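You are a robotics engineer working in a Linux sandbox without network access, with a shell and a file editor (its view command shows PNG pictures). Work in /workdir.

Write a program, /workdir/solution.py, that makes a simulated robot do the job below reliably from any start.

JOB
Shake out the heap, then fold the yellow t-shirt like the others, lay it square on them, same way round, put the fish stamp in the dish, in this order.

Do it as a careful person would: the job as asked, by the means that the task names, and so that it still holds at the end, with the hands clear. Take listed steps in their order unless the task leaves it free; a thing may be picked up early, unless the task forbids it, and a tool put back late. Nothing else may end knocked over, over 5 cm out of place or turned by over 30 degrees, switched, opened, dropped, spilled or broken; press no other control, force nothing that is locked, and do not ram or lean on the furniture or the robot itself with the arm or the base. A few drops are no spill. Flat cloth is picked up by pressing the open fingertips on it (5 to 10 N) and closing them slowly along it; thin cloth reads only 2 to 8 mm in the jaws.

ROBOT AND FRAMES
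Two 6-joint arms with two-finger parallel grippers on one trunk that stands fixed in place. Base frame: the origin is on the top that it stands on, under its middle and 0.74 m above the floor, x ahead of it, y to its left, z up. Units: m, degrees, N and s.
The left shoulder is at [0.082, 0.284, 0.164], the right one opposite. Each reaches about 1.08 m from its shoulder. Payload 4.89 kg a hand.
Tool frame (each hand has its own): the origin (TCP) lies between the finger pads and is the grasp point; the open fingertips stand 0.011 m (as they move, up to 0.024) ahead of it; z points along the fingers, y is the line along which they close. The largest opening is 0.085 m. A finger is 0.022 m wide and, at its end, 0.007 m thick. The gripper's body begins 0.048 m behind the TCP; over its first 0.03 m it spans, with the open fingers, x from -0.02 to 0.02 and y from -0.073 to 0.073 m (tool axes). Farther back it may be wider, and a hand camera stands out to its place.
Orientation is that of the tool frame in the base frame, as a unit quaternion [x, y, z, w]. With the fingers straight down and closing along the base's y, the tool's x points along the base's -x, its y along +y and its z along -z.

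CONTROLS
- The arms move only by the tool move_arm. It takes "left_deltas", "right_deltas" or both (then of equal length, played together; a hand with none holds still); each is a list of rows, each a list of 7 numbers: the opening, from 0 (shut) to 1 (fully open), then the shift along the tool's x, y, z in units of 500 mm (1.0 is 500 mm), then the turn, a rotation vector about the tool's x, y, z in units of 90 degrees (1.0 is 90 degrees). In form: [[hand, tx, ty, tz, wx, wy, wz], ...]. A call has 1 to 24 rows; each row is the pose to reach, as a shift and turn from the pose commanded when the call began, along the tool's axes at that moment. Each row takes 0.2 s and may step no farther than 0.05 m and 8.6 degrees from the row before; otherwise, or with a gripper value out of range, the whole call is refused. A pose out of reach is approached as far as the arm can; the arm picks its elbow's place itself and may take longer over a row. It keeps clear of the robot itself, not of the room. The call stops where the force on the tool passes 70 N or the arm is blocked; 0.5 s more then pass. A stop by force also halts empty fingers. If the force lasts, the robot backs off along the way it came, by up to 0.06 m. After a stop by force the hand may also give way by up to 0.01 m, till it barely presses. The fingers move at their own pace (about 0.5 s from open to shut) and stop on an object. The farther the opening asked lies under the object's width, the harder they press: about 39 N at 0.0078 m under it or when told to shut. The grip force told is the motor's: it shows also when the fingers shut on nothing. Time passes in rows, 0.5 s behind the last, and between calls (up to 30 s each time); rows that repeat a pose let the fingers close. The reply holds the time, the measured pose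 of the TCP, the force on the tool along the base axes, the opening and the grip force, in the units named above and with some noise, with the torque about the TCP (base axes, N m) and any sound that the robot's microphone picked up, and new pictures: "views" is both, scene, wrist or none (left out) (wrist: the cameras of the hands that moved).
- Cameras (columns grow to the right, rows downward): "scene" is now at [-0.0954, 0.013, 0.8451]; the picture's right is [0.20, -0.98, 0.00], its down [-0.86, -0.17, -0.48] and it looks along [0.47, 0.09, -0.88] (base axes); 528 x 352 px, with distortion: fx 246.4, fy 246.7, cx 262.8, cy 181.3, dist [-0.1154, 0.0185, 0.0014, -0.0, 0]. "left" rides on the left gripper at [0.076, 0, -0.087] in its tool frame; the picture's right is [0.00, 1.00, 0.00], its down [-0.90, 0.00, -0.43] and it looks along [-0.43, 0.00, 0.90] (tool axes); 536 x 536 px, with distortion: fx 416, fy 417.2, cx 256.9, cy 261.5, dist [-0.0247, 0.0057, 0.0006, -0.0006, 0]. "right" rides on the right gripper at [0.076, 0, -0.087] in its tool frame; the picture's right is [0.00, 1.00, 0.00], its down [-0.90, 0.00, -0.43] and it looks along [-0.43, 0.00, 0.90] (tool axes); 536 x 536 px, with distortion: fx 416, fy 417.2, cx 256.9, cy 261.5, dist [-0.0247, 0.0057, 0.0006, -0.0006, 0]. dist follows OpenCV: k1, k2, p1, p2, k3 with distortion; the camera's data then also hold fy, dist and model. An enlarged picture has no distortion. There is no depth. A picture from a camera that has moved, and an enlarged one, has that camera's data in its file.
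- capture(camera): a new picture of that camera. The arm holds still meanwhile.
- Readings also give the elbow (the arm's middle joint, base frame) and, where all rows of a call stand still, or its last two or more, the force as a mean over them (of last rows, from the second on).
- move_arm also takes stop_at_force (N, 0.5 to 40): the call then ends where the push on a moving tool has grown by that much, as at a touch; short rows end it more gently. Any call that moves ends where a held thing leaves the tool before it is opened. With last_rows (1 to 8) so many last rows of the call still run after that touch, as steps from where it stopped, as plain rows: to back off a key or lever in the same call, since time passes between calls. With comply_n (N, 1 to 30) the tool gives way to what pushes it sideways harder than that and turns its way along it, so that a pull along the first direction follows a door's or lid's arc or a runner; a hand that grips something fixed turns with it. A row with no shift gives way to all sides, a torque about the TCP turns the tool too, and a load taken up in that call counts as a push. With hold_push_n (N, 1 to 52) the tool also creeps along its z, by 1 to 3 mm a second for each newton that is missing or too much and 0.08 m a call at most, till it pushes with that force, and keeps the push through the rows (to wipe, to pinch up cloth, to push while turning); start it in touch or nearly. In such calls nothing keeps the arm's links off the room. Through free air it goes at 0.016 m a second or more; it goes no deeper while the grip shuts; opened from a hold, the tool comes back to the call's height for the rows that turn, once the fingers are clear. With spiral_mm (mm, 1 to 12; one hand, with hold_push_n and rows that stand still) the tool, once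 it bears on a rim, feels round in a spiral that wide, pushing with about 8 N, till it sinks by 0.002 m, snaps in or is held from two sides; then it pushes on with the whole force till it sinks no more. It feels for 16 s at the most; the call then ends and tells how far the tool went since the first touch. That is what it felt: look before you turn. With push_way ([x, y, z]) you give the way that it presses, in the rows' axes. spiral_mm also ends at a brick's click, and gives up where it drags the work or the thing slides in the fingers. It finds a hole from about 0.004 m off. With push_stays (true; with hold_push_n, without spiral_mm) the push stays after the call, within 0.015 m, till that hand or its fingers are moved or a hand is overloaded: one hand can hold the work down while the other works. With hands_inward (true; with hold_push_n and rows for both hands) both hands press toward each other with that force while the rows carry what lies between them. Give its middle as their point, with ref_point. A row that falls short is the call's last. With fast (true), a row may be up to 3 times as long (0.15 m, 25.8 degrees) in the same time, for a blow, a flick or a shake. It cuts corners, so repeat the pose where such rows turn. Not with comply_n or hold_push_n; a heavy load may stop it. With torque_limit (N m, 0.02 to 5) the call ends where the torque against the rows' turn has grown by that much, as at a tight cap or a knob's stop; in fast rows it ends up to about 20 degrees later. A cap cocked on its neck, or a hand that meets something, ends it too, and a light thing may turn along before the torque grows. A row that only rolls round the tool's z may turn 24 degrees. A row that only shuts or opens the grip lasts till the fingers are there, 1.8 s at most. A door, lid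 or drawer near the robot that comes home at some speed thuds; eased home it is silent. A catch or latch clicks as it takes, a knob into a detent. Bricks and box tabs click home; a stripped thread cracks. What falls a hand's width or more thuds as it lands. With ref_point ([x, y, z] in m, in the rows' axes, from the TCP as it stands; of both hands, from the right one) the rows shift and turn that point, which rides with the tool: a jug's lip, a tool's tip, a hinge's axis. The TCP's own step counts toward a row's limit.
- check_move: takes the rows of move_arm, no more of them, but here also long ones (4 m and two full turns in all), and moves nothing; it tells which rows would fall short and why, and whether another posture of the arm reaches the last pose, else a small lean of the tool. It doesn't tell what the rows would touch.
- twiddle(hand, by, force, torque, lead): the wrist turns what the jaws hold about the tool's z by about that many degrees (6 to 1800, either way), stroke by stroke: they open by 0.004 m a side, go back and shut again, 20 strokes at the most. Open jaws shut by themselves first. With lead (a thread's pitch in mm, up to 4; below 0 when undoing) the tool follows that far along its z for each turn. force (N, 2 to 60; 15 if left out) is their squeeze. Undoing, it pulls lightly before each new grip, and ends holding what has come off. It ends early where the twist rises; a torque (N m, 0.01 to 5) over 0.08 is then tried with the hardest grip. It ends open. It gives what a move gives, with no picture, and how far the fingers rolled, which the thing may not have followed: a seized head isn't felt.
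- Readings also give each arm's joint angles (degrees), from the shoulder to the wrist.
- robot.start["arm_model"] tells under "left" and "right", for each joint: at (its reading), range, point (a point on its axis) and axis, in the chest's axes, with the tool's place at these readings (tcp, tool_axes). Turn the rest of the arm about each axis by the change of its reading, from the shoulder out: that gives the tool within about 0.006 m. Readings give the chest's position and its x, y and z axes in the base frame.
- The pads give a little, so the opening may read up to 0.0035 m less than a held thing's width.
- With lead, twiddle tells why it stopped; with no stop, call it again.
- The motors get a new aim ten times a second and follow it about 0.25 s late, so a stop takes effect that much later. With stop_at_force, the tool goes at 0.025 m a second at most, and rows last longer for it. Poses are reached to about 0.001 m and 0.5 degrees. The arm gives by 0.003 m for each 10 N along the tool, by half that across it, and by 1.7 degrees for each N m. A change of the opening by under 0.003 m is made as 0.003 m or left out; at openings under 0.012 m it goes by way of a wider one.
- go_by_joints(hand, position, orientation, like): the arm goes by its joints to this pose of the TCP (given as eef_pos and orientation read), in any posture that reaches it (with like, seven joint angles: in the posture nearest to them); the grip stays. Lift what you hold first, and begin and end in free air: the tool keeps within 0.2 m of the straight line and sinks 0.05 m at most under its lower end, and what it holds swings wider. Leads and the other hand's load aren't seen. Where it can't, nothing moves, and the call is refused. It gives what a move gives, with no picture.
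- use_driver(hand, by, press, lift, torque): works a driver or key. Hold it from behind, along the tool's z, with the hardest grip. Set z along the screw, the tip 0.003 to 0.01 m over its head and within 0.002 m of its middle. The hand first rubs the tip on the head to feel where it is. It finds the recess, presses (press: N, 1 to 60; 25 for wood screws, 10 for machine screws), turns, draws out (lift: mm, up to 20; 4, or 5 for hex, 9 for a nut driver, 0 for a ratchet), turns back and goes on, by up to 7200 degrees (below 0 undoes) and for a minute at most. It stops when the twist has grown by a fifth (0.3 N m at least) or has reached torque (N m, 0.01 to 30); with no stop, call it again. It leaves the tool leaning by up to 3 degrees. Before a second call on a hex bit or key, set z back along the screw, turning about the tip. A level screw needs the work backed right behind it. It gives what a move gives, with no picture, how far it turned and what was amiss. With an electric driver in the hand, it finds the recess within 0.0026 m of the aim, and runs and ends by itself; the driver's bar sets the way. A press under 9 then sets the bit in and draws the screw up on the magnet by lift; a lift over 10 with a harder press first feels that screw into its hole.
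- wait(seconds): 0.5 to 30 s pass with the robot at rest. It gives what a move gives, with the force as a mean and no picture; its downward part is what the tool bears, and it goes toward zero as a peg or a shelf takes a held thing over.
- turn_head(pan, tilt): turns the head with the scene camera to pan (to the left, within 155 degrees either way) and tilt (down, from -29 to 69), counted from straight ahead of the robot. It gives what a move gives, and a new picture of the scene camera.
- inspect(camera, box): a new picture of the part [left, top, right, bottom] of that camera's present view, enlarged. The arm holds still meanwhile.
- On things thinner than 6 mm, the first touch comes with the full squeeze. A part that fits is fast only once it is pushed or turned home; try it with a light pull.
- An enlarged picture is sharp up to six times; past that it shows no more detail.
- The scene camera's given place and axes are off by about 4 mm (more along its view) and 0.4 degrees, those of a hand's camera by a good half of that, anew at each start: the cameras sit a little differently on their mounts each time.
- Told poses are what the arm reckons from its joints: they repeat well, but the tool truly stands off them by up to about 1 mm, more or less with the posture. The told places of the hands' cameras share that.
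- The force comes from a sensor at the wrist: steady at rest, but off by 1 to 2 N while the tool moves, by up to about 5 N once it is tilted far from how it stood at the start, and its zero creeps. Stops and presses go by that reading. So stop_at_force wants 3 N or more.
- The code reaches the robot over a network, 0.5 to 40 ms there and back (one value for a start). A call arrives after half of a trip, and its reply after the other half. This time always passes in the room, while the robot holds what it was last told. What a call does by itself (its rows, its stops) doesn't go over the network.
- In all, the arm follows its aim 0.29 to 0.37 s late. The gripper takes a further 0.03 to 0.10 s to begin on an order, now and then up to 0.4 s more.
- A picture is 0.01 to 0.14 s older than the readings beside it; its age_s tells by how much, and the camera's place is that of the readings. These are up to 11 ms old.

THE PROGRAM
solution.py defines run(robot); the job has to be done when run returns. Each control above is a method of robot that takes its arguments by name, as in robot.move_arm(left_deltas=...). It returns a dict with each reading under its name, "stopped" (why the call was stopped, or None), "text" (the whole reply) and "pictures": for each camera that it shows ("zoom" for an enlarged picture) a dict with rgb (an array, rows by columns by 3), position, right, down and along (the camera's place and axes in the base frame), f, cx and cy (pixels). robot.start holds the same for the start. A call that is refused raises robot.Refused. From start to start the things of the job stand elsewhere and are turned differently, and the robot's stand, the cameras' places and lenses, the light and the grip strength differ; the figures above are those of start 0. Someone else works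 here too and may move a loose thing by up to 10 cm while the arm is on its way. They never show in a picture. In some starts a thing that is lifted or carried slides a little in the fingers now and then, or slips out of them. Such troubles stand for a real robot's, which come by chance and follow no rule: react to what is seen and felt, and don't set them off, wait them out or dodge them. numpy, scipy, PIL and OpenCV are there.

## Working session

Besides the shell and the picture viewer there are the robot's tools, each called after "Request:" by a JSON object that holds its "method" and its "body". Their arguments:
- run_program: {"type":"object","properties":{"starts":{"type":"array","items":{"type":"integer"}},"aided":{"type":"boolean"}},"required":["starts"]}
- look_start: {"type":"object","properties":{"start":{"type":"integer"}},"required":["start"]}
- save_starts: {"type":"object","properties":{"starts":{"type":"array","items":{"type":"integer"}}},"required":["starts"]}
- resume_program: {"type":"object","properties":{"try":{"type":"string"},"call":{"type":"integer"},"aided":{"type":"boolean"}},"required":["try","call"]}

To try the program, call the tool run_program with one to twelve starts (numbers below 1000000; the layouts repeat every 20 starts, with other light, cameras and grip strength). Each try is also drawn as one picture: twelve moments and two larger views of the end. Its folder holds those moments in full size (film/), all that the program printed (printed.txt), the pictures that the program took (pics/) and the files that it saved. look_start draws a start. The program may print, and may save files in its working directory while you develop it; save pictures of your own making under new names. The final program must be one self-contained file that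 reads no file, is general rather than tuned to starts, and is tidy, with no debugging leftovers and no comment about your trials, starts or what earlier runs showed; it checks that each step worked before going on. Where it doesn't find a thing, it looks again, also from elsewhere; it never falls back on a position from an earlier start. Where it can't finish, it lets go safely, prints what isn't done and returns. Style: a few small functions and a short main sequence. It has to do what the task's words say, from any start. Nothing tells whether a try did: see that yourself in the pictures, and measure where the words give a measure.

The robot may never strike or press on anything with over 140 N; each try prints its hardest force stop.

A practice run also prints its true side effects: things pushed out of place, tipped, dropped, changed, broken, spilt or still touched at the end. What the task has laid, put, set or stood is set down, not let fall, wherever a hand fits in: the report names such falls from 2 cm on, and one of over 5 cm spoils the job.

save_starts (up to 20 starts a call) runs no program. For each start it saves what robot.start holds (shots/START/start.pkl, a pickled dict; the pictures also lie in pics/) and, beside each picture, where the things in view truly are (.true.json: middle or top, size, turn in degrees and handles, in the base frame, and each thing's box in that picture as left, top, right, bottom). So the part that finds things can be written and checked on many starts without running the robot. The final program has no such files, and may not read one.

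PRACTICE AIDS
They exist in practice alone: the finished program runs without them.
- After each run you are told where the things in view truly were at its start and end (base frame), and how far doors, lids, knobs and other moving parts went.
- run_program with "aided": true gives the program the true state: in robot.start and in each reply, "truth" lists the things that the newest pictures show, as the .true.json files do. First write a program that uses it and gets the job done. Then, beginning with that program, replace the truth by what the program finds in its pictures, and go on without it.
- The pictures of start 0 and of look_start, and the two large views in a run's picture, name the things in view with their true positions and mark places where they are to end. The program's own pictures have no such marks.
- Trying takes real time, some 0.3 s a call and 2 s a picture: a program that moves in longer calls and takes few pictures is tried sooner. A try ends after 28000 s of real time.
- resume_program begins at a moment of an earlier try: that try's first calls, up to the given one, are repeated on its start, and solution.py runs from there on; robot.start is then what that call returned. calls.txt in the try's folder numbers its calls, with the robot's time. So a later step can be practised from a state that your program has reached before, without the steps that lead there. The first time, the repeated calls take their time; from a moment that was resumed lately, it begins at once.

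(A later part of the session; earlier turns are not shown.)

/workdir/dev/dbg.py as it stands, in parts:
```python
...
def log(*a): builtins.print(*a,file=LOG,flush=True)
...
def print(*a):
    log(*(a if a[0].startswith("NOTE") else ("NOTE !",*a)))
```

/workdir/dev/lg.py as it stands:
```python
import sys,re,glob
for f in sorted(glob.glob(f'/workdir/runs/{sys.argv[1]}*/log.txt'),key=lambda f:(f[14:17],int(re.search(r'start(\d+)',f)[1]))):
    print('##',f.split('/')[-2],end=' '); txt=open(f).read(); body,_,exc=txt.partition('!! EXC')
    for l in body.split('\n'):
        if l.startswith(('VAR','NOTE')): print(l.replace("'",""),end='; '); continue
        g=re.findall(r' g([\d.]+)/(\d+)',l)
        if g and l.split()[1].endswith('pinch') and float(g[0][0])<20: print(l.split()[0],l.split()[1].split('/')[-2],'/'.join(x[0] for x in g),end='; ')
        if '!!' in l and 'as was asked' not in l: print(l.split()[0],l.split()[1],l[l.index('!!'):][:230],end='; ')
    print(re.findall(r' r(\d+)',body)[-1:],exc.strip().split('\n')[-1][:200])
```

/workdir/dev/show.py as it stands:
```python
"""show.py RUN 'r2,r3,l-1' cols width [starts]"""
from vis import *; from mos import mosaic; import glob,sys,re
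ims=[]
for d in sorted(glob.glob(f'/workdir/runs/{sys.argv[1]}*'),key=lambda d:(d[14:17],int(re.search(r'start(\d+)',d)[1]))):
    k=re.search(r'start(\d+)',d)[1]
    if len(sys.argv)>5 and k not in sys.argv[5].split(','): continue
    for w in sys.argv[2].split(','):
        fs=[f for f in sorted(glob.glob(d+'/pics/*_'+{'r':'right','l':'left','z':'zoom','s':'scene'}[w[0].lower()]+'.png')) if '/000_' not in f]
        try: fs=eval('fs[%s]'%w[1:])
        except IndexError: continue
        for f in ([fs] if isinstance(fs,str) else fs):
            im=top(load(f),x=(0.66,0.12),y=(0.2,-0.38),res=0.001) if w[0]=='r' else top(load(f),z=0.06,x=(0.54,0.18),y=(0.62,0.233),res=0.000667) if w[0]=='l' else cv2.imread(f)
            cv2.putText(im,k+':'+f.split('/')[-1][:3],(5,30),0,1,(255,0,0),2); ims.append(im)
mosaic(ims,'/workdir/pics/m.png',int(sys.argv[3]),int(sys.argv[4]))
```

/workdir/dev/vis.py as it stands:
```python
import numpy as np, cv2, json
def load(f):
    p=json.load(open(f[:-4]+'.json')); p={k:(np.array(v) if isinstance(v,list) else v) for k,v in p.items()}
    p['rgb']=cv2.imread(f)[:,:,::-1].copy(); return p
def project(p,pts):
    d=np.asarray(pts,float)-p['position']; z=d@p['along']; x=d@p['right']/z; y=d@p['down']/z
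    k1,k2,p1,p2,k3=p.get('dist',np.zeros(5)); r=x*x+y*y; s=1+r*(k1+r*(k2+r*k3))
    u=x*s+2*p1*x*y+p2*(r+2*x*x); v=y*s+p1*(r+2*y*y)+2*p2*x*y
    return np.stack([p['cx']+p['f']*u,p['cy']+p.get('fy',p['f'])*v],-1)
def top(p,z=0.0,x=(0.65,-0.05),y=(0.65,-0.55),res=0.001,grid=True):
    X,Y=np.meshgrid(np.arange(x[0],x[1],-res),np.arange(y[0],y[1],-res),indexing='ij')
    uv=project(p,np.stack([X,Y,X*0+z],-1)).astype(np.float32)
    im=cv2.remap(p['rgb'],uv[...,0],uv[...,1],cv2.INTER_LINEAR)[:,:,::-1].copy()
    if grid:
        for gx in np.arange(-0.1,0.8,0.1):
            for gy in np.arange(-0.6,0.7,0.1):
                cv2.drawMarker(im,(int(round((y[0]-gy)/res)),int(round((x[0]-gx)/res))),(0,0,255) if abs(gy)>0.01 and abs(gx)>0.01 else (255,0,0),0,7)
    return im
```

```bash
cd /workdir; python3 dev/lg.py 019 | sed 's/NOTE //g; s/SIDE_[A-Z]*: //g; s/[0-9]* fold_over //g; s/[0-9]* \(spread\|lay_flat\) //g'; for d in runs/019_*; do echo -n "${d#*start}: "; grep 'capture' $d/log.txt | grep -v stamp | tail -n +5 | awk '{printf "%d ", $NF*1000}'; echo -n '; '; done;  python3 dev/show.py 019 'r5,r6,l3' 9 222
```

```text
## 019_start8 VAR 8 {0.014, 6, 0.5, 1, SH_TO: 0.08}; 6.7/3.2; 2.9/6.1; [0.438 0.322 0.322]; 2.0/2.3; [0.441 0.261 0.257]; 2.3/4.1; [0.439 0.2   0.196 0.204]; 6.4/3.5; [0.231 0.206 0.206 0.208]; 45 stack 7.5/8.7; lift 0.064 0.0072 0.0081; end 0.0067 0.0075; ['1389'] 
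## 019_start9 VAR 9 {0.007, 0, 0.35, 0, SH_TO: 0.06}; 4.3/6.5; 1.9/1.7; [0.433 0.318 0.314]; 2.4/1.9; [0.442 0.255 0.249]; 14.9/15.1; 4.1/6.5; [0.435 0.19  0.18  0.199]; 3.1/3.1; [0.223 0.194 0.196 0.199]; 46 stack 6.7/6.7; lift 0.048 0.0065 0.0065; end 0.006 0.006; ['1306'] 
## 019_start10 VAR 10 {0.02, 6, 0.6, 1, SH_TO: 0.07}; 7.6/5.8; 9 shake_out/spread !! stopped in row 8 (left hand): the held thing left the tool; the commanded pose is now the measured one ['stopped in row 8 (left hand): the held thing left the tool; the commanded pose is now the measured one']; ['311'] <run_path>.Failed: a hand does not hold the shirt
## 019_start11 VAR 11 {0.014, 0, 0.5, 1, SH_TO: 0.08}; 6.3/3.3; 2.2/1.9; [0.437 0.32  0.322]; 3.0/3.3; [0.446 0.256 0.252]; 1.9/3.3; [0.436 0.191 0.187 0.2  ]; 3.3/5.9; [0.242 0.197 0.195 0.2  ]; 45 stack 8.1/8.5; lift 0.064 0.0081 0.0067; end 0.0067 0.0048; ['1336'] 
## 019_start12 VAR 12 {0.014, 6, 0.5, 1, SH_TO: 0.06}; 6.1/2.5; 2.5/4.0; [0.437 0.316 0.314]; 3.2/4.0; [0.44  0.262 0.254]; 31 fold_side/fold_over/pinch !! stopped in row 24 (right hand): the force on the tool passed its limit at 70 N (the readings are from after the stop); the commanded pose is now the measured one ['stops so far: 1, the hardest at 70 N', 'stopped in row 24 (righ; ['902'] <run_path>.Failed: stopped in row 24 (right hand): the force on the tool passed its limit at 70 N (the readings are from after the stop); the commanded pose is now the measured one
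## 019_start13 VAR 13 {0.007, 0, 0.35, 0, SH_TO: 0.07}; 6.5/2.9; 2.5/2.1; [0.438 0.318 0.318]; 2.5/3.2; [0.445 0.256 0.252]; 19.6/19.2; 2.5/3.2; [0.435 0.184 0.182 0.189]; 2.9/2.9; [0.232 0.187 0.189 0.191]; 45 stack 8.7/8.4; lift 0.064 0.008 0.0076; end 0.0076 0.0076; ['1306'] 
## 019_start14 VAR 14 {0.02, 6, 0.6, 1, SH_TO: 0.08}; 6.9/3.3; 7.6/2.6; ['676'] <run_path>.Failed: a hand does not hold the shirt
## 019_start15 VAR 15 {0.014, 0, 0.5, 1, SH_TO: 0.06}; 4.0/5.2; 2.4/2.4; [0.443 0.322 0.322]; 2.4/4.0; [0.448 0.262 0.256]; 16.4/12.8; 2.4/3.6; [0.444 0.196 0.188 0.203]; 3.2/2.4; [0.233 0.202 0.202 0.204]; 45 stack 8.4/8.4; lift 0.064 0.008 0.0076; end 0.0076 0.0076; ['1372'] 
## 019_start16 VAR 16 {0.014, 6, 0.5, 1, SH_TO: 0.07}; 3.5/6.7; 1.9/7.7; 17 shake_out/lay_flat !! stopped in row 4 (right hand): the held thing left the tool; the commanded pose is now the measured one ['stopped in row 4 (right hand): the held thing left the tool; the commanded pose is now the measured one']; ['595'] <run_path>.Failed: stopped in row 4 (right hand): the held thing left the tool; the commanded pose is now the measured one
## 019_start17 VAR 17 {0.007, 0, 0.35, 0, SH_TO: 0.08}; 3.2/6.4; 2.0/1.6; [0.438 0.32  0.312]; 2.4/3.6; [0.442 0.256 0.25 ]; 19.2/18.8; 2.4/2.0; [0.436 0.184 0.176 0.19 ]; 39 fold_in_half/fold_over/pinch !! stopped in row 6 (left hand): the force on the tool passed its limit at 70 N (the readings are from after the stop); the commanded pose is now the measured one ['stops so far: 1, the hardest at 70 N', 'stopped in row 6 (left ha; ['957'] <run_path>.Failed: stopped in row 6 (left hand): the force on the tool passed its limit at 70 N (the readings are from after the stop); the commanded pose is now the measured one
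## 019_start18 VAR 18 {0.02, 6, 0.6, 1, SH_TO: 0.06}; 2.9/6.1; 1.7/1.7; [0.439 0.316 0.308]; 2.3/2.3; [0.44  0.273 0.265]; 2.3/2.3; [0.435 0.22  0.21  0.222]; ['937'] <run_path>.Failed: the shirt does not lie straight
## 019_start19 VAR 19 {0.014, 0, 0.5, 1, SH_TO: 0.07}; 5.9/4.0; 2.0/2.0; [0.44  0.324 0.324]; 2.9/3.3; [0.451 0.262 0.258]; 2.0/2.9; [0.443 0.196 0.19  0.2  ]; 3.5/2.9; [0.226 0.202 0.198 0.204]; 45 stack 7.3/7.3; lift 0.054 0.0068 0.0064; end 0.0064 0.0053; ! Trying the stamp again: the stamp is not in the hand.; ['1370'] 
10: ; 11: 34 40 37 45 45 120 122 ; 12: 30 40 ; 13: 32 38 44 39 39 128 128 ; 14: ; 15: 31 35 44 35 35 111 92 ; 16: ; 17: 26 33 40 ; 18: 30 36 36 ; 19: 32 37 37 46 46 87 86 ; 8: 32 34 39 38 38 106 108 ; 9: 32 31 28 45 45 90 88 ; 
```

View /workdir/pics/m.png

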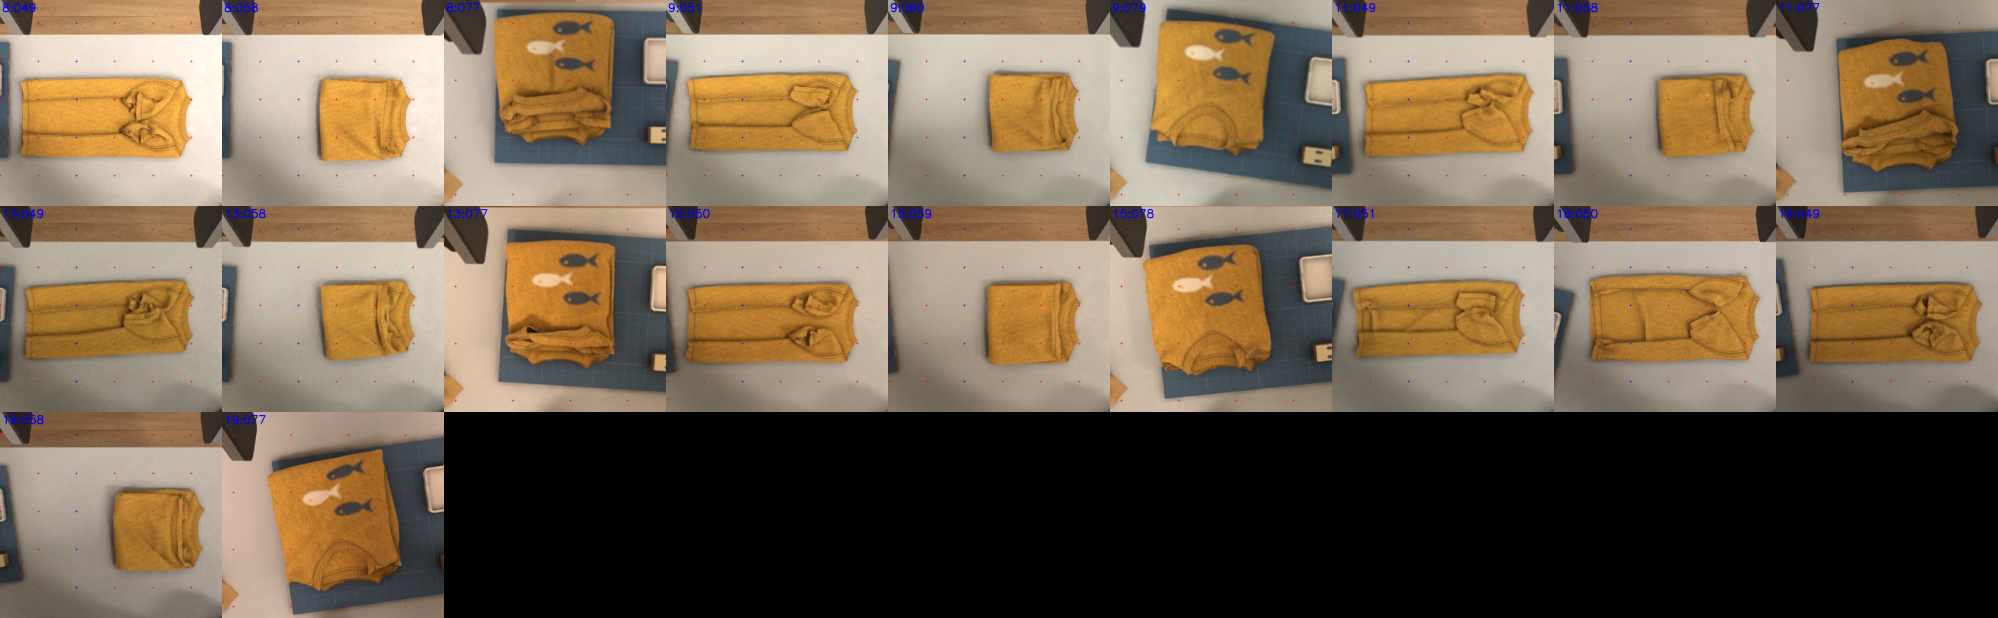

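```bash
cd /workdir; f(){ grep "^\($2\) " runs/019_start$1/log.txt | sed 's/TRUE.*\] [0-9.]* [0-9.]*//; s/!!.*/!!/' | cut -c1-200; }; f 12 31; f 17 '38\|39'; f 16 '16\|17'; f 14 '16\|17\|18'; f 10 '6\|7\|8\|9'; f 19 '61\|62\|63\|64\|65\|66'; python3 - <<'E'
import glob,re,collections
R=[]
for f in glob.glob('/workdir/runs/01[479]_*/log.txt'):
    L=open(f).read().split('\n')
    for a,b in zip(L,L[1:]):
        if '/pinch' in a and '/pinch' not in b:
            A,B=(re.findall(r'F\[[^\]]*, ([-\d.]+)\] g([\d.]+)/(\d+)',x) for x in (a,b))
            for p,q in zip(A,B): R.append((a.split()[1].split('/')[-2],*map(float,p),*map(float,q[1:])))
import numpy as np
for k in ('spread','lay_flat','fold_over','stack'):
    X=np.array([r[1:] for r in R if r[0]==k]); print(k,len(X),'Fz',np.percentile(X[:,0],[0,10,50,90,100]),'grip',np.percentile(X[:,2],[0,10,50,90]),'after',np.percentile(X[:,4],[0,10,25,50,90]))
E
```

```text
31 fold_side/fold_over/pinch  t92.2 r902 |[0.1937, 0.0944, 0.0263] F[-1.3, 0.9, 0.0] g21.6/0 |[0.1256, -0.2096, 0.0276] F[0.5, 2.3, 1.3] g19.4/0  !!
38 fold_in_half/fold_over/pinch  t104.4 r934 |[0.4289, 0.144, 0.0449] F[0.0, -0.8, 0.8] g44.4/0 |[0.2795, 0.1339, 0.0446] F[1.6, 1.2, 0.3] g42.4/0 
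39 fold_in_half/fold_over/pinch  t106.1 r957 |[0.4297, 0.1399, 0.0265] F[-0.3, -1.2, 3.7] g22.4/0 |[0.2805, 0.1316, 0.0279] F[1.7, 0.3, 3.2] g22.8/1  !!
16 shake_out/lay_flat/pinch  t48.4 r575 |[0.5147, 0.0441, 0.0259] F[-1.1, 0.6, 5.5] g1.9/17 |[0.5061, -0.2479, 0.0262] F[-2.4, -0.3, 10.9] g7.7/3 
17 shake_out/lay_flat  t49.7 r595 |[0.4684, 0.0558, 0.1504] F[0.1, -0.1, 0.1] g1.9/17 |[0.4636, -0.235, 0.1482] F[0.3, -0.1, -0.4] g0.0/13  !!
16 shake_out/lay_flat/pinch  t48.3 r604 |[0.4997, 0.0635, 0.0261] F[-0.8, 0.8, 7.2] g7.6/2 |[0.5136, -0.2293, 0.0261] F[-1.3, 0.2, 7.8] g2.6/9 
17 shake_out/lay_flat  t51.3 r653 |[0.4219, 0.0745, 0.4739] F[0.0, 0.0, -0.2] g0.0/17 |[0.4217, -0.2141, 0.4738] F[0.1, -0.1, -0.5] g2.6/10 
18 shake_out/lay_flat/shake  t53.6 r676 |[0.4218, 0.075, 0.4747] F[0.9, -0.4, 0.3] g0.0/17 |[0.4219, -0.2137, 0.4743] F[-0.2, -0.4, -0.2] g2.6/10 
6 shake_out/spread/pinch  t14.4 r128 |[0.3761, -0.0182, 0.028] F[-3.0, -1.8, 13.6] g7.6/5 |[0.4801, -0.1962, 0.0277] F[2.7, 2.1, 9.9] g5.8/2 
7 shake_out/spread  t17.1 r182 |[0.514, -0.0053, 0.3838] F[-0.3, 0.1, 0.1] g6.5/3 |[0.5137, -0.2025, 0.3841] F[0.4, 0.5, -0.5] g3.6/22 
8 shake_out/spread  t22.2 r275 |[0.514, 0.1056, 0.3844] F[0.3, -1.0, -0.2] g6.5/3 |[0.5129, -0.3136, 0.3838] F[-0.4, 1.0, -0.4] g3.6/22 
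9 shake_out/spread  t24.0 r311 |[0.5136, 0.1233, 0.3844] F[0.4, 0.2, 0.1] g0.0/15 |[0.5139, -0.3312, 0.3842] F[-0.2, 0.9, -0.8] g3.6/22  !!
61 put_stamp/move_stamp capture tNone r1337 
62 put_stamp/move_stamp  t161.1 r1338 |[0.2801, 0.1884, 0.0729] F[-0.9, -0.1, 0.6] g49.9/0 |[0.4265, -0.0998, 0.4927] F[0.9, -0.1, -0.6] g85.1/0 
63 put_stamp/move_stamp  t163.1 r1341 |[0.2801, 0.1884, 0.0393] F[-0.9, -0.3, 0.5] g49.9/0 |[0.4266, -0.0999, 0.4927] F[0.8, 0.2, -0.8] g85.1/0 
64 put_stamp/move_stamp  t164.3 r1342 |[0.2801, 0.1884, 0.0393] F[-0.6, -0.2, 0.3] g0.0/31 |[0.4266, -0.0999, 0.4927] F[0.8, 0.0, -0.7] g85.1/0 
65 put_stamp  t165.7 r1344 |[0.2797, 0.1887, 0.0992] F[-0.8, -0.1, -0.4] g9.9/0 |[0.4265, -0.0999, 0.4927] F[0.8, 0.2, -0.4] g85.1/0 
66 put_stamp/find_stamp_and_dish  t168.9 r1347 |[0.3803, 0.2011, 0.2928] F[-0.2, -1.1, -0.1] g85.1/0 |[0.4266, -0.0999, 0.4927] F[0.8, 0.2, -0.6] g85.1/0 
spread 64 Fz [ 7.4   9.53 10.45 12.9  13.6 ] grip [ 2.   4.   8.  37.4] after [ 2.    4.    6.75 24.5  38.7 ]
lay_flat 60 Fz [ 4.2   5.5   7.8   9.11 10.9 ] grip [ 2.  3. 30. 44.] after [ 3.  18.8 22.5 30.  44. ]
fold_over 144 Fz [ 2.2   5.33  8.3  13.1  36.1 ] grip [ 3.   5.   9.5 36. ] after [ 2.  5.  6. 12. 39.]
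stack 28 Fz [ 6.2  10.74 17.2  21.56 22.4 ] grip [13.  17.7 26.  32. ] after [10.   12.   17.75 23.   31.  ]
```

```bash
cd /workdir; cat dev/sol.py
```

```text
"""Shake out the yellow t-shirt, fold it onto its pile and put the fish stamp in the dish."""
import cv2
import numpy as np
from scipy import ndimage
from scipy.spatial.transform import Rotation as Rot

HANDS = ("left", "right")
FINGER = 0.024      # shut fingertips ahead of the TCP
WRIST = 0.266       # wrist behind the fingertips
LAYER = 0.0008      # one layer of cloth in the jaws
CELL = 0.002        # cell size of the maps
GRID = np.stack(np.meshgrid(np.arange(0.05, 0.72, CELL), np.arange(-0.5, 0.66, CELL), indexing="ij"), -1)


class Failed(Exception):
    """A step did not work."""


def require(done, otherwise):
    if not done:
        raise Failed(otherwise)


# Geometry

def unit(v):
    return np.asarray(v, float) / np.linalg.norm(v)


def heading(v):
    return np.degrees(np.arctan2(v[1], v[0]))


def axes(v):
    """Rows: the direction of v and the direction to its left."""
    x, y = unit(v)
    return np.array([[x, y], [-y, x]])


def span(points, along):
    """Right and left edge of a shape, cut across at the given first coordinate."""
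    cut = points[abs(points[:, 0] - along) < 0.004, 1]
    return np.array([cut.min(), cut.max()]) if len(cut) else np.zeros(2)


def attitude(turn=0, trail=0, lean=0, spin=0):
    """Fingers down, spun about themselves, tipped to the left by lean and ahead by trail, then turned."""
    return Rot.from_euler("ZYX", [turn, -trail, lean], degrees=True) * Rot.from_euler("ZY", [spin, 180], degrees=True)


def pair(middle, z, width, turn=0, trail=0, leans=(0, 0), grip=None):
    """Both hands side by side, leaning toward each other, their jaws closing across the line between them."""
    half = Rot.from_euler("z", turn, degrees=True).apply([0, width / 2, 0])
    return {hand: ([*middle, z] + side * half, attitude(turn, ahead, -side * lean, -90 * side), grip)
            for hand, side, ahead, lean in zip(HANDS, (1, -1), np.broadcast_to(trail, 2), leans)}


def pair_at(left, right, z=0, **options):
    return pair((left + right) / 2, z, np.linalg.norm(left - right), heading(left - right) - 90, **options)


# Motion

class Arms:
    """Moves the hands through waypoints {hand: (fingertip, rotation, opening)}; None keeps a value."""

    def __init__(self, robot):
        self.robot, self.state = robot, robot.start
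        self.base = {h: np.array(robot.start["arm_model"][h]["point"][0]) for h in HANDS}
        self.pose = {h: (*self.measured(h), 1.0) for h in HANDS}

    def measured(self, hand):
        rot = Rot.from_quat(self.state[hand + "_orientation"])
        return self.state[hand + "_eef_pos"] + rot.apply([0, 0, FINGER]), rot

    def gap(self, hand):
        return self.state[hand + "_finger_gap"]

    def picture(self, hand):
        return self.robot.capture(camera=hand)["pictures"][hand]

    def track(self, hand, start, goal, count):
        """TCP poses along a leg. Near its own base the wrist leans out, to keep the elbow off the wall."""
        t = np.linspace(0, 1, count + 1)[:, None]
        tips = (1 - t) * start[0] + t * goal[0]
        middle = -40 if hand == "left" else 40
        ends = (Rot.concatenate([start[1], goal[1]]) * attitude(middle).inv()).as_euler("XYZ")
        rots = Rot.from_euler("XYZ", (1 - t) * ends[0] + t * ends[1]) * attitude(middle)
        wrists = tips - rots.apply([0, 0, WRIST]) - self.base[hand]
        radius = np.hypot(wrists[:, :1], wrists[:, 1:2])
        lack = np.maximum(np.interp(wrists[:, 2:], [0.27, 0.41, 0.5], [0.285, 0.365, 0.39]) - radius, 0)
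        rots = Rot.from_rotvec(np.cross([0, 0, 1], wrists) / radius * lack / WRIST) * rots
        return tips - rots.apply([0, 0, FINGER]), rots, (1 - t) * start[2] + t * goal[2]

    def go(self, *ways, step=0.045, **options):
        hands = [h for h in HANDS if any(h in way for way in ways)]
        legs = {h: [] for h in hands}
        for way in ways:
            goal = {h: [new if new is not None else old for new, old in zip(way.get(h, [None] * 3), self.pose[h])]
                    for h in hands}
            count = 1
            for h in hands:
                places, rots, _ = self.track(h, self.pose[h], goal[h], 30)
                pace = np.maximum(np.linalg.norm(np.diff(places, axis=0), axis=1) / step,
                                  np.degrees((rots[:-1].inv() * rots[1:]).magnitude()) / 8)
                count = max(count, int(np.ceil(30 * pace.max())))
            for h in hands:
                first = 1 if legs[h] else 0
                legs[h].append([part[first:] for part in self.track(h, self.pose[h], goal[h], count)])
                self.pose[h] = goal[h]
        self.play({h: [join(parts) for join, parts in zip((np.vstack, Rot.concatenate, np.vstack), zip(*legs[h]))]
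                   for h in hands}, options)

    def play(self, tracks, options):
        """Send the tracks as rows; fail where an arm is stopped or falls short."""
        length = len(next(iter(tracks.values()))[0]) - 1
        for first in range(0, length, 24):
            last = min(first + 24, length)
            rows = {}
            for hand, (places, rots, grips) in tracks.items():
                back, part = rots[first].inv(), slice(first + 1, last + 1)
                rows[hand + "_deltas"] = np.hstack([grips[part].clip(0, 1), back.apply(places[part] - places[first]) / 0.5,
                                                    (back * rots[part]).as_rotvec(degrees=True) / 90]).tolist()
            self.state = self.robot.move_arm(**rows, **options)
            short = any(np.linalg.norm(tracks[h][0][last] - self.state[h + "_eef_pos"]) > 0.012 for h in tracks)
            if short or self.state["stopped"]:
                self.pose.update({h: (*self.measured(h), tracks[h][2][first, 0]) for h in tracks})
                require("stop_at_force" in options, self.state["stopped"] or "a pose was out of reach")
                return

    def shifted(self, shift=(0, 0, 0), back=0.0, grip=None):
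        """Waypoint with both hands shifted, and drawn back along their fingers."""
        return {h: (tip + np.array(shift) - rot.apply([0, 0, back]), None, grip) for h, (tip, rot, _) in self.pose.items()}


def check_hold(arms):
    require(min(arms.gap(h) for h in HANDS) >= LAYER, "a hand does not hold the shirt")


def pinch(arms, spots, opening=0.45, clear=0.06, least=LAYER, sweep=0):
    """Press the open fingertips on the cloth and close them slowly along it; a hand that gets too little tries again.

    With sweep 1 the rear fingers stand still, while the front ones gather the edge."""
    def way(z, grip):
        ahead = {"left": sweep * 0.0425 * max(grip - 0.18, 0)}
        ahead["right"] = -ahead["left"]
        return {h: (tip + rot.apply([0, ahead[h], 0]) * [1, 1, 0] + [0, 0, z + 0.009 * abs(rot.apply([1, 0, 0])[2])], rot, grip)
                for h, (tip, rot, _) in spots.items()}
    for _ in range(3):
        arms.go(way(clear, opening), way(0.02, opening), way(0.008, opening),
                *[way(-0.001 - 0.012 * grip ** 2.5, grip) for grip in (opening, *np.linspace(opening, 0.18, 5), 0)])
        spots = {h: spot for h, spot in spots.items() if arms.gap(h) < least}
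        if not spots:
            return
        arms.go(way(0.003, 0.3))
        opening, clear = min(opening + 0.12, 1), 0.04
    check_hold(arms)


def let_go(arms, wipe=(0, 0)):
    """Open the hands, wipe the pinched edge flat if asked, and rise."""
    arms.go(arms.shifted(grip=0.35), *[arms.shifted((*np.multiply(wipe, part), 0.003)) for part in (0.25, 0.5, 0.75, 1) if any(wipe)],
            arms.shifted((*wipe, 0.01), back=0.015), arms.shifted((*wipe, 0.04), back=0.015))


# Vision

def pixels(picture, points):
    ray = points - picture["position"]
    x, y = (ray @ picture[axis] / (ray @ picture["along"]) for axis in ("right", "down"))
    k1, k2 = picture["dist"][:2]
    r = x * x + y * y
    bend = 1 + k1 * r + k2 * r * r
    return np.float32(picture["cx"] + picture["f"] * x * bend), np.float32(picture["cy"] + picture["fy"] * y * bend)


def warmth(rgb):
    """How yellow each pixel is: the table reads 0, the board -0.2, wood 0.25 and the shirts over 0.55."""
    smooth = cv2.GaussianBlur(np.float32(rgb), (0, 0), 0.8) + 4
    value = np.log(smooth[..., 1] / smooth[..., 2])
    grey = value[(value > 0.02) & (value < 0.22)]
    return value - (np.median(grey) if len(grey) else 0.1)


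def patches(mask):
    """The patches of a map, holes filled, as arrays of points, the largest first."""
    labels = ndimage.label(ndimage.binary_opening(mask))[0]
    large = np.flatnonzero(np.bincount(labels[labels > 0]) > 100)
    return sorted((GRID[ndimage.binary_fill_holes(labels == k)] for k in large), key=len, reverse=True)


def warmth_map(picture, z):
    """The picture's warmth, drawn on the level plane at height z."""
    return cv2.remap(warmth(picture["rgb"]), *pixels(picture, np.insert(GRID, 2, z, axis=2)), cv2.INTER_LINEAR)


def survey(arms, hand, z=0.0):
    """Raise both hands clear and map the warmth at height z: by the right camera the table, by the left the board."""
    way = {"left": ([0.36, 0.38, 0.40], attitude(trail=-18), 1), "right": ([0.42, -0.1, 0.47], attitude(trail=-17), 1)}
    if any(np.linalg.norm(arms.pose[h][0] - np.array(way[h][0])) > 0.001 for h in HANDS):
        arms.go(way, way)
    return warmth_map(arms.picture(hand), z)


def find_cloth(arms, hand, z=0.0):
    """Points of the largest yellow thing in view, and of the print on it."""
    yellow = survey(arms, hand, z) > 0.42
    found = patches(yellow)
    require(found and len(found[0]) * CELL ** 2 > 0.01, "no yellow cloth is in view")
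    cells = tuple(np.rint((found[0] - GRID[0, 0]) / CELL).astype(int).T)
    return found[0], found[0][~yellow[cells]]


def hull(points, tolerance=0.002):
    return np.float64(cv2.approxPolyDP(cv2.convexHull(np.float32(points)), tolerance, True)[:, 0])


def find_hem(cloth):
    """Middle, width and inward axes of the hem: a straight edge between two square corners."""
    corners, best = hull(cloth, 0.012), (0.02, None)
    for a, b in zip(corners, np.roll(corners, 1, axis=0)):
        if np.linalg.norm(b - a) < 0.15:
            continue
        frame = axes([b[1] - a[1], a[0] - b[0]])
        local = (cloth - a) @ frame.T
        sides = np.array([span(local, depth) for depth in (0.025, 0.05, 0.08, 0.11)])
        across = np.linspace(sides[0, 0] + 0.015, sides[0, 1] - 0.015, 12)
        depth = np.array([span(local[:, ::-1], v)[0] for v in across])
        line = np.polyval(np.polyfit(across, depth, 1), across)
        widths = sides[:, 1] - sides[:, 0]
        flaw = max(np.ptp(depth - line), np.ptp(widths) / 2, np.ptp(sides.mean(1)) / 2)
        if 0.27 < widths[0] < 0.35 and flaw < best[0]:
            best = flaw, a + np.c_[line, across][[0, -1]] @ frame
    return best[1]


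def print_faces_robot(arms, middle):
    """Whether the head camera sees the print on the shirt that hangs over the given place."""
    scene = arms.robot.turn_head(pan=0, tilt=55)["pictures"]["scene"]
    u, v = pixels(scene, np.array([[middle[0], middle[1] + y, z] for y in (-0.22, 0.22) for z in (-0.05, 0.45)]))
    box = [int(u.min()), max(int(v.min()), 0), int(u.max()), int(v.max())]
    yellow = warmth(arms.robot.inspect(camera="scene", box=box)["pictures"]["zoom"]["rgb"]) > 0.42
    shirt = ndimage.binary_fill_holes(ndimage.binary_opening(yellow, iterations=2))
    return (shirt & ~yellow).sum() > 0.008 * shirt.sum()


# The shirt

def shake(arms):
    up, down = arms.shifted((0, 0, 0.07)), arms.shifted()
    arms.go(*[up, up, down, down] * 2, step=0.14, fast=True)
    check_hold(arms)


def spread(arms, cloth, edge, border):
    """Take the cloth by its two farthest tips, stretch and shake it, and draw it in over the table's edge."""
    tips = hull(cloth)
    apart = np.linalg.norm(tips[:, None] - tips, axis=2)
    left, right = sorted(tips[list(np.unravel_index(apart.argmax(), apart.shape))], key=lambda tip: -tip[1])
    inward = 0.02 * unit(right - left)
    pinch(arms, pair_at(left + inward, right - inward), clear=0.12)
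    y = border - 0.26
    arms.go(arms.shifted((0, 0, 0.15)), pair((edge - 0.06, y), 0.36, apart.max() - 0.05))
    for wider, step in ((max(0.42, apart.max() - 0.04), 0.045), (0.535, 0.0025)):
        if not arms.state["stopped"]:
            arms.go(pair((edge - 0.06, y), 0.36, wider), step=step, stop_at_force=3)
    check_hold(arms)
    width = np.linalg.norm(arms.pose["left"][0] - arms.pose["right"][0]) - 0.02
    arms.go(pair((edge - 0.02, y), 0.36, width))
    shake(arms)
    arms.go(pair((edge + 0.07, y), 0.31, width), pair((edge + 0.05, y), 0.125, width),
            pair((edge - 0.08, y), 0.037, width, trail=-20), pair((edge - 0.32, y), 0.02, width, trail=-30))
    let_go(arms)


def lay_flat(arms, hem, edge, border):
    """Hang the shirt from its hem, shake it and lay it print down along the table, the hem toward the board."""
    left, right = sorted(hem, key=lambda corner: -corner[1])
    pinch(arms, pair_at(left, right))
    width, x, end = np.linalg.norm(left - right) - 0.003, edge - 0.222, border - 0.05
    arms.go(pair((edge - 0.14, -0.08), 0.23, width), pair((edge - 0.15, -0.07), 0.45, width))
    shake(arms)
    way = -1 if print_faces_robot(arms, (edge - 0.15, -0.07)) else 1

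    def along(behind, z, trail):
        return pair((x, end - behind), z, width, 90 * way, -way * trail * np.array([1, 0.7])[::way], (-trail / 4, 0)[::way])
    arms.go(pair((edge - 0.13, -0.08), 0.45, width, 45 * way, -25 * way), along(0.32, 0.45, 50), along(0.46, 0.435, 60),
            along(0.40, 0.375, 60), along(0.22, 0.185, 45), along(0.065, 0.038, 25), along(0.03, 0.02, 14), along(0, 0.006, 8))
    check_hold(arms)
    let_go(arms)


def shirt_frame(cloth, shift=0.0):
    """The middle between the collar's tips, axes from there to the other end, and the cloth in them."""
    tips = [cloth[np.argmax(cloth @ [slant, -1])] for slant in (-0.25, 0.25)]
    origin, y = np.mean(tips, axis=0), cloth[:, 1].max() - 0.06
    near, far = span(cloth[:, ::-1], y)
    frame = axes([near + shift if shift else (near + far) / 2, y] - origin)
    return origin, frame, (cloth - origin) @ frame.T


def check_shape(arms, length, width, z):
    """The shirt on the table, which has to lie print down at the given size."""
    cloth, fish = find_cloth(arms, "right", z)
    local = shirt_frame(cloth)[2]
    end = local[:, 0].max()
    widths = [np.ptp(span(local, at)) for at in (end - 0.14, end - 0.03)] + [np.ptp(local[:, 1])] * (width < 0.2)
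    print("NOTE", np.round([end, *widths], 3))
    require(len(fish) < 50 and abs(end - length) < 0.02 and abs(np.array(widths) - width).max() < 0.028,
            "the shirt does not lie straight")
    return cloth


def fold_over(arms, spots, goals, opening, sweep, wipe=(0, 0)):
    """Pinch two spots and carry them over in an arc to their goals."""
    pinch(arms, spots, opening, sweep=sweep)

    def way(done, rise):
        return {h: (a + done * (b - a) + [0, 0, rise * np.linalg.norm(b - a) / 2], first * (first.inv() * last) ** done, None)
                for h, (a, first, _), (b, last, _) in zip(HANDS, spots.values(), goals.values())}
    arms.go(way(0.18, 0.55), way(0.5, 0.85), way(0.82, 0.55), way(1, 0), step=0.03)
    check_hold(arms)
    let_go(arms, wipe)


def fold_side(arms, cloth, side, half, edge):
    """Fold hem corner and sleeve over: the far ones (side 1) or the near ones (side -1)."""
    origin, frame, _ = shirt_frame(cloth, half)
    frame[1] *= -side
    local = (cloth[cloth[:, 0] < edge] - origin) @ frame.T
    outer = span(local, local[:, 0].max() - 0.04)[1]
    corner = [span(local[:, ::-1], outer - 0.015)[1] - 0.017, outer - SIDE_IN]
    top = local[local[:, 0] < 0.18]
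    sleeve = top[np.argmax(top @ [-0.3, 1])] + [0.004, -SIDE_IN - 0.003]
    spots = np.array([corner, sleeve])
    goals = np.c_[spots[:, 0], [0.198, 0.208] - spots[:, 1]]
    leans = (5, 10 * side - 10)
    fold_over(arms, pair_at(*(origin + spots @ frame), trail=-SIDE_TILT * side, leans=leans),
              pair_at(*(origin + goals @ frame), 0.012, trail=side * 25, leans=leans), SIDE_OPEN, SIDE_SWEEP * side)


def fold_in_half(arms, cloth):
    """Bring the hem up to just under the shoulders."""
    origin, frame, local = shirt_frame(cloth)
    across = span(local, local[:, 0].max() - 0.03) + [0.018, -0.018]
    spots = np.c_[[span(local[:, ::-1], v)[1] - HEM_IN for v in across], across]
    goals = np.c_[[SH_TO] * 2, across - across.mean()]
    fold_over(arms, pair_at(*(origin + spots @ frame), trail=6, leans=(8, 18)),
              pair_at(*(origin + goals @ frame), 0.022, trail=(-5, -20), leans=(22, -8)), 0.5, -1)


def find_pile(arms):
    """The middle of the top shirt's folded end, and axes that lead from its collar to that end."""
    cloth, fish = find_cloth(arms, "left", 0.04)
    require(len(fish) > 50, "no print shows on the pile")
    box = cv2.boxPoints(cv2.minAreaRect(np.float32(cloth)))
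    axis = max(box[1] - box[0], box[2] - box[1], key=np.linalg.norm)
    frame = axes(axis * np.sign((fish.mean(0) - box.mean(0)) @ axis))
    local = cloth @ frame.T
    end = local[:, 0].max()
    return np.array([end, span(local, end - 0.1).mean()]) @ frame, frame


def on_pile(pile, near, z, trail, width):
    """Both hands over the pile, the given way from its folded end toward its collar."""
    end, frame = pile
    return pair(end - near * frame[0], z, width, heading(frame[0]), trail, (-4, 27))


def stack(arms, cloth, pile):
    """Lift the folded shirt by its shoulders and hem together and turn it over onto the pile, the folded end first."""
    origin, frame, local = shirt_frame(cloth)
    across = span(local, 0.05) + [0.02, -0.02]
    bite = np.clip(2 * local[:, 0].max() - 0.398, 0.046, 0.064)
    pinch(arms, pair_at(*(origin + [bite, v] @ frame for v in across), trail=-8, leans=(25, -10)), bite / 0.085 + 0.04, least=0.005, sweep=1)
    width, hang = np.ptp(across), local[:, 0].max() - bite - 0.008
    arms.go(arms.shifted((*frame[0] * 0.01, 0.05)))
    print("NOTE lift", round(bite, 3), arms.gap("left"), arms.gap("right"))
    arms.go(arms.shifted((*frame[0] * 0.05, 0.07)), arms.shifted((*frame[0] * 0.15, 0.18)),
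            pair((0.45, 0.1), 0.3, width, -45, 0, (10, 15)), on_pile(pile, -0.025, hang + 0.09, 25, width))
    check_hold(arms)
    arms.go(on_pile(pile, -0.02, hang + 0.055, 25, width), on_pile(pile, hang / 2, hang / 2 + 0.065, 0, width),
            on_pile(pile, 0.215 - bite, 0.07, -30, width), step=0.025)
    check_hold(arms)
    print("NOTE end", arms.gap("left"), arms.gap("right"))
    let_go(arms)


def pat_down(arms, pile):
    end, frame = pile
    for near in (0.12, 0.085, 0.05, 0.018):
        arms.go(*[{"left": ([*(end - near * frame[0]), z], attitude(heading(frame[0]), -20), 0.75)}
                  for z in (0.11, 0.07, 0.066, 0.066, 0.11, 0.11)])


def find_room(arms):
    """The table's far edge (x) and the board's near border (y)."""
    board = patches(survey(arms, "left", 0.009) < -0.1)
    require(board, "the board is not in view")
    floor = (survey(arms, "right") > 0.14)[:, 100:300].mean(1) > 0.9
    return GRID[floor.argmax(), 0, 0], board[0][:, 1].min()


def shake_out(arms, edge, border):
    """Spread the cloth until its hem shows, then lay it flat."""
    for _ in range(6):
        cloth = find_cloth(arms, "right")[0]
        hem = find_hem(cloth)
        if hem is not None:
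            return lay_flat(arms, hem, edge, border)
        spread(arms, cloth, edge, border)
    raise Failed("the hem does not show")


def fold_shirt(arms):
    edge, border = find_room(arms)
    shake_out(arms, edge, border)
    fold_side(arms, check_shape(arms, 0.438, 0.32, 0), 1, 0.16, edge)
    fold_side(arms, check_shape(arms, 0.436, 0.252, 0.005), -1, 0.16, edge)
    fold_in_half(arms, check_shape(arms, 0.436, 0.188, 0.005))
    cloth, pile = check_shape(arms, 0.23, 0.19, 0.015), find_pile(arms)
    stack(arms, cloth, pile)
    find_pile(arms)
    pat_down(arms, pile)
    find_pile(arms)


# The stamp

def find_box(mask, size):
    """Middle and heading of the patch that has the given length and width, or None."""
    best = (0.014, None)
    for patch in patches(mask):
        box = cv2.boxPoints(cv2.minAreaRect(np.float32(patch)))
        sides = sorted((box[1] - box[0], box[2] - box[1]), key=np.linalg.norm, reverse=True)
        flaw = abs(np.linalg.norm(sides, axis=1) - size).max()
        if flaw < best[0] and len(patch) * CELL ** 2 > 0.5 * np.prod(size):
            best = flaw, (box.mean(0), heading(sides[0]))
    return best[1]


def find_stamp(picture):
    warm = warmth_map(picture, 0.03)
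    shirts = ndimage.binary_fill_holes(ndimage.binary_closing(warm > 0.5, iterations=10))
    found = (find_box(ndimage.binary_closing(warm > level, iterations=2) & ~ndimage.binary_dilation(shirts, iterations=2), (0.05, 0.033))
             for level in (0.15, 0.1, 0.2, 0.05))
    return next(filter(None, found), None)


def find_dish(picture):
    return find_box(warmth_map(picture, 0.023) > -0.05, (0.084, 0.069))


def find_stamp_and_dish(arms):
    for x, y in ((0.37, 0.2), (0.32, 0.14), (0.44, 0.16), (0.37, 0.27)):
        way = {"left": ([x, y, 0.27], attitude(trail=-22), 1)}
        arms.go(way, way)
        picture = arms.picture("left")
        found = find_stamp(picture), find_dish(picture)
        if all(found):
            return found
    raise Failed("the stamp or the dish is not in view")


def move_stamp(arms, stamp, dish, by_ends):
    """Take the stamp by its sides or its ends, carry it low and set it down lengthwise in the dish."""
    width = 0.05 if by_ends else 0.03

    def over(box, z, gap=None):
        turn = (box[1] + 90 * by_ends + 115) % 180 - 115
        return {"left": (np.array([*box[0], z]), attitude(turn, -34), gap and gap / 0.085)}
    arms.go(*[over(stamp, 0.08, width + 0.02)] * 2)
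    seen = find_stamp(arms.picture("left"))
    require(seen and np.linalg.norm(seen[0] - stamp[0]) < 0.015, "the stamp has been moved")
    arms.go(over(seen, 0.08), over(seen, 0.052))
    arms.go(over(seen, 0.019), stop_at_force=5)
    require(not arms.state["stopped"], "the fingers met something beside the stamp")
    arms.go(over(seen, 0.019, 0))
    require(abs(arms.gap("left") - width) < 0.008, "the stamp is not in the hand")
    arms.go(over(seen, 0.048), over(seen, 0.048), over(dish, 0.048), step=0.03)
    arms.go(over(dish, 0.016), step=0.003, stop_at_force=3)
    arms.go({"left": (None, None, (width + 0.009) / 0.085)})
    arms.go(over(dish, 0.1))


def put_stamp(arms):
    for attempt in range(8):
        stamp, dish = find_stamp_and_dish(arms)
        if np.linalg.norm(stamp[0] - dish[0]) < 0.012:
            return
        try:
            move_stamp(arms, stamp, dish, by_ends=attempt % 4 > 1)
        except Failed as why:
            print(f"Trying the stamp again: {why}.")
            wider = min(arms.gap("left") / 0.085 + 0.12, 1)
            arms.go({"left": (None, None, wider)}, {"left": (arms.pose["left"][0] + [0, 0, 0.06], None, None)})
    raise Failed("the stamp does not stay in the dish")


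SIDE_IN, SIDE_TILT, SIDE_OPEN, SIDE_SWEEP, HEM_IN, SH_TO = 0.014, 6, 0.5, 1, 0.014, 0.07


def run(robot):
    arms = Arms(robot)
    fold_shirt(arms)
    put_stamp(arms)
```

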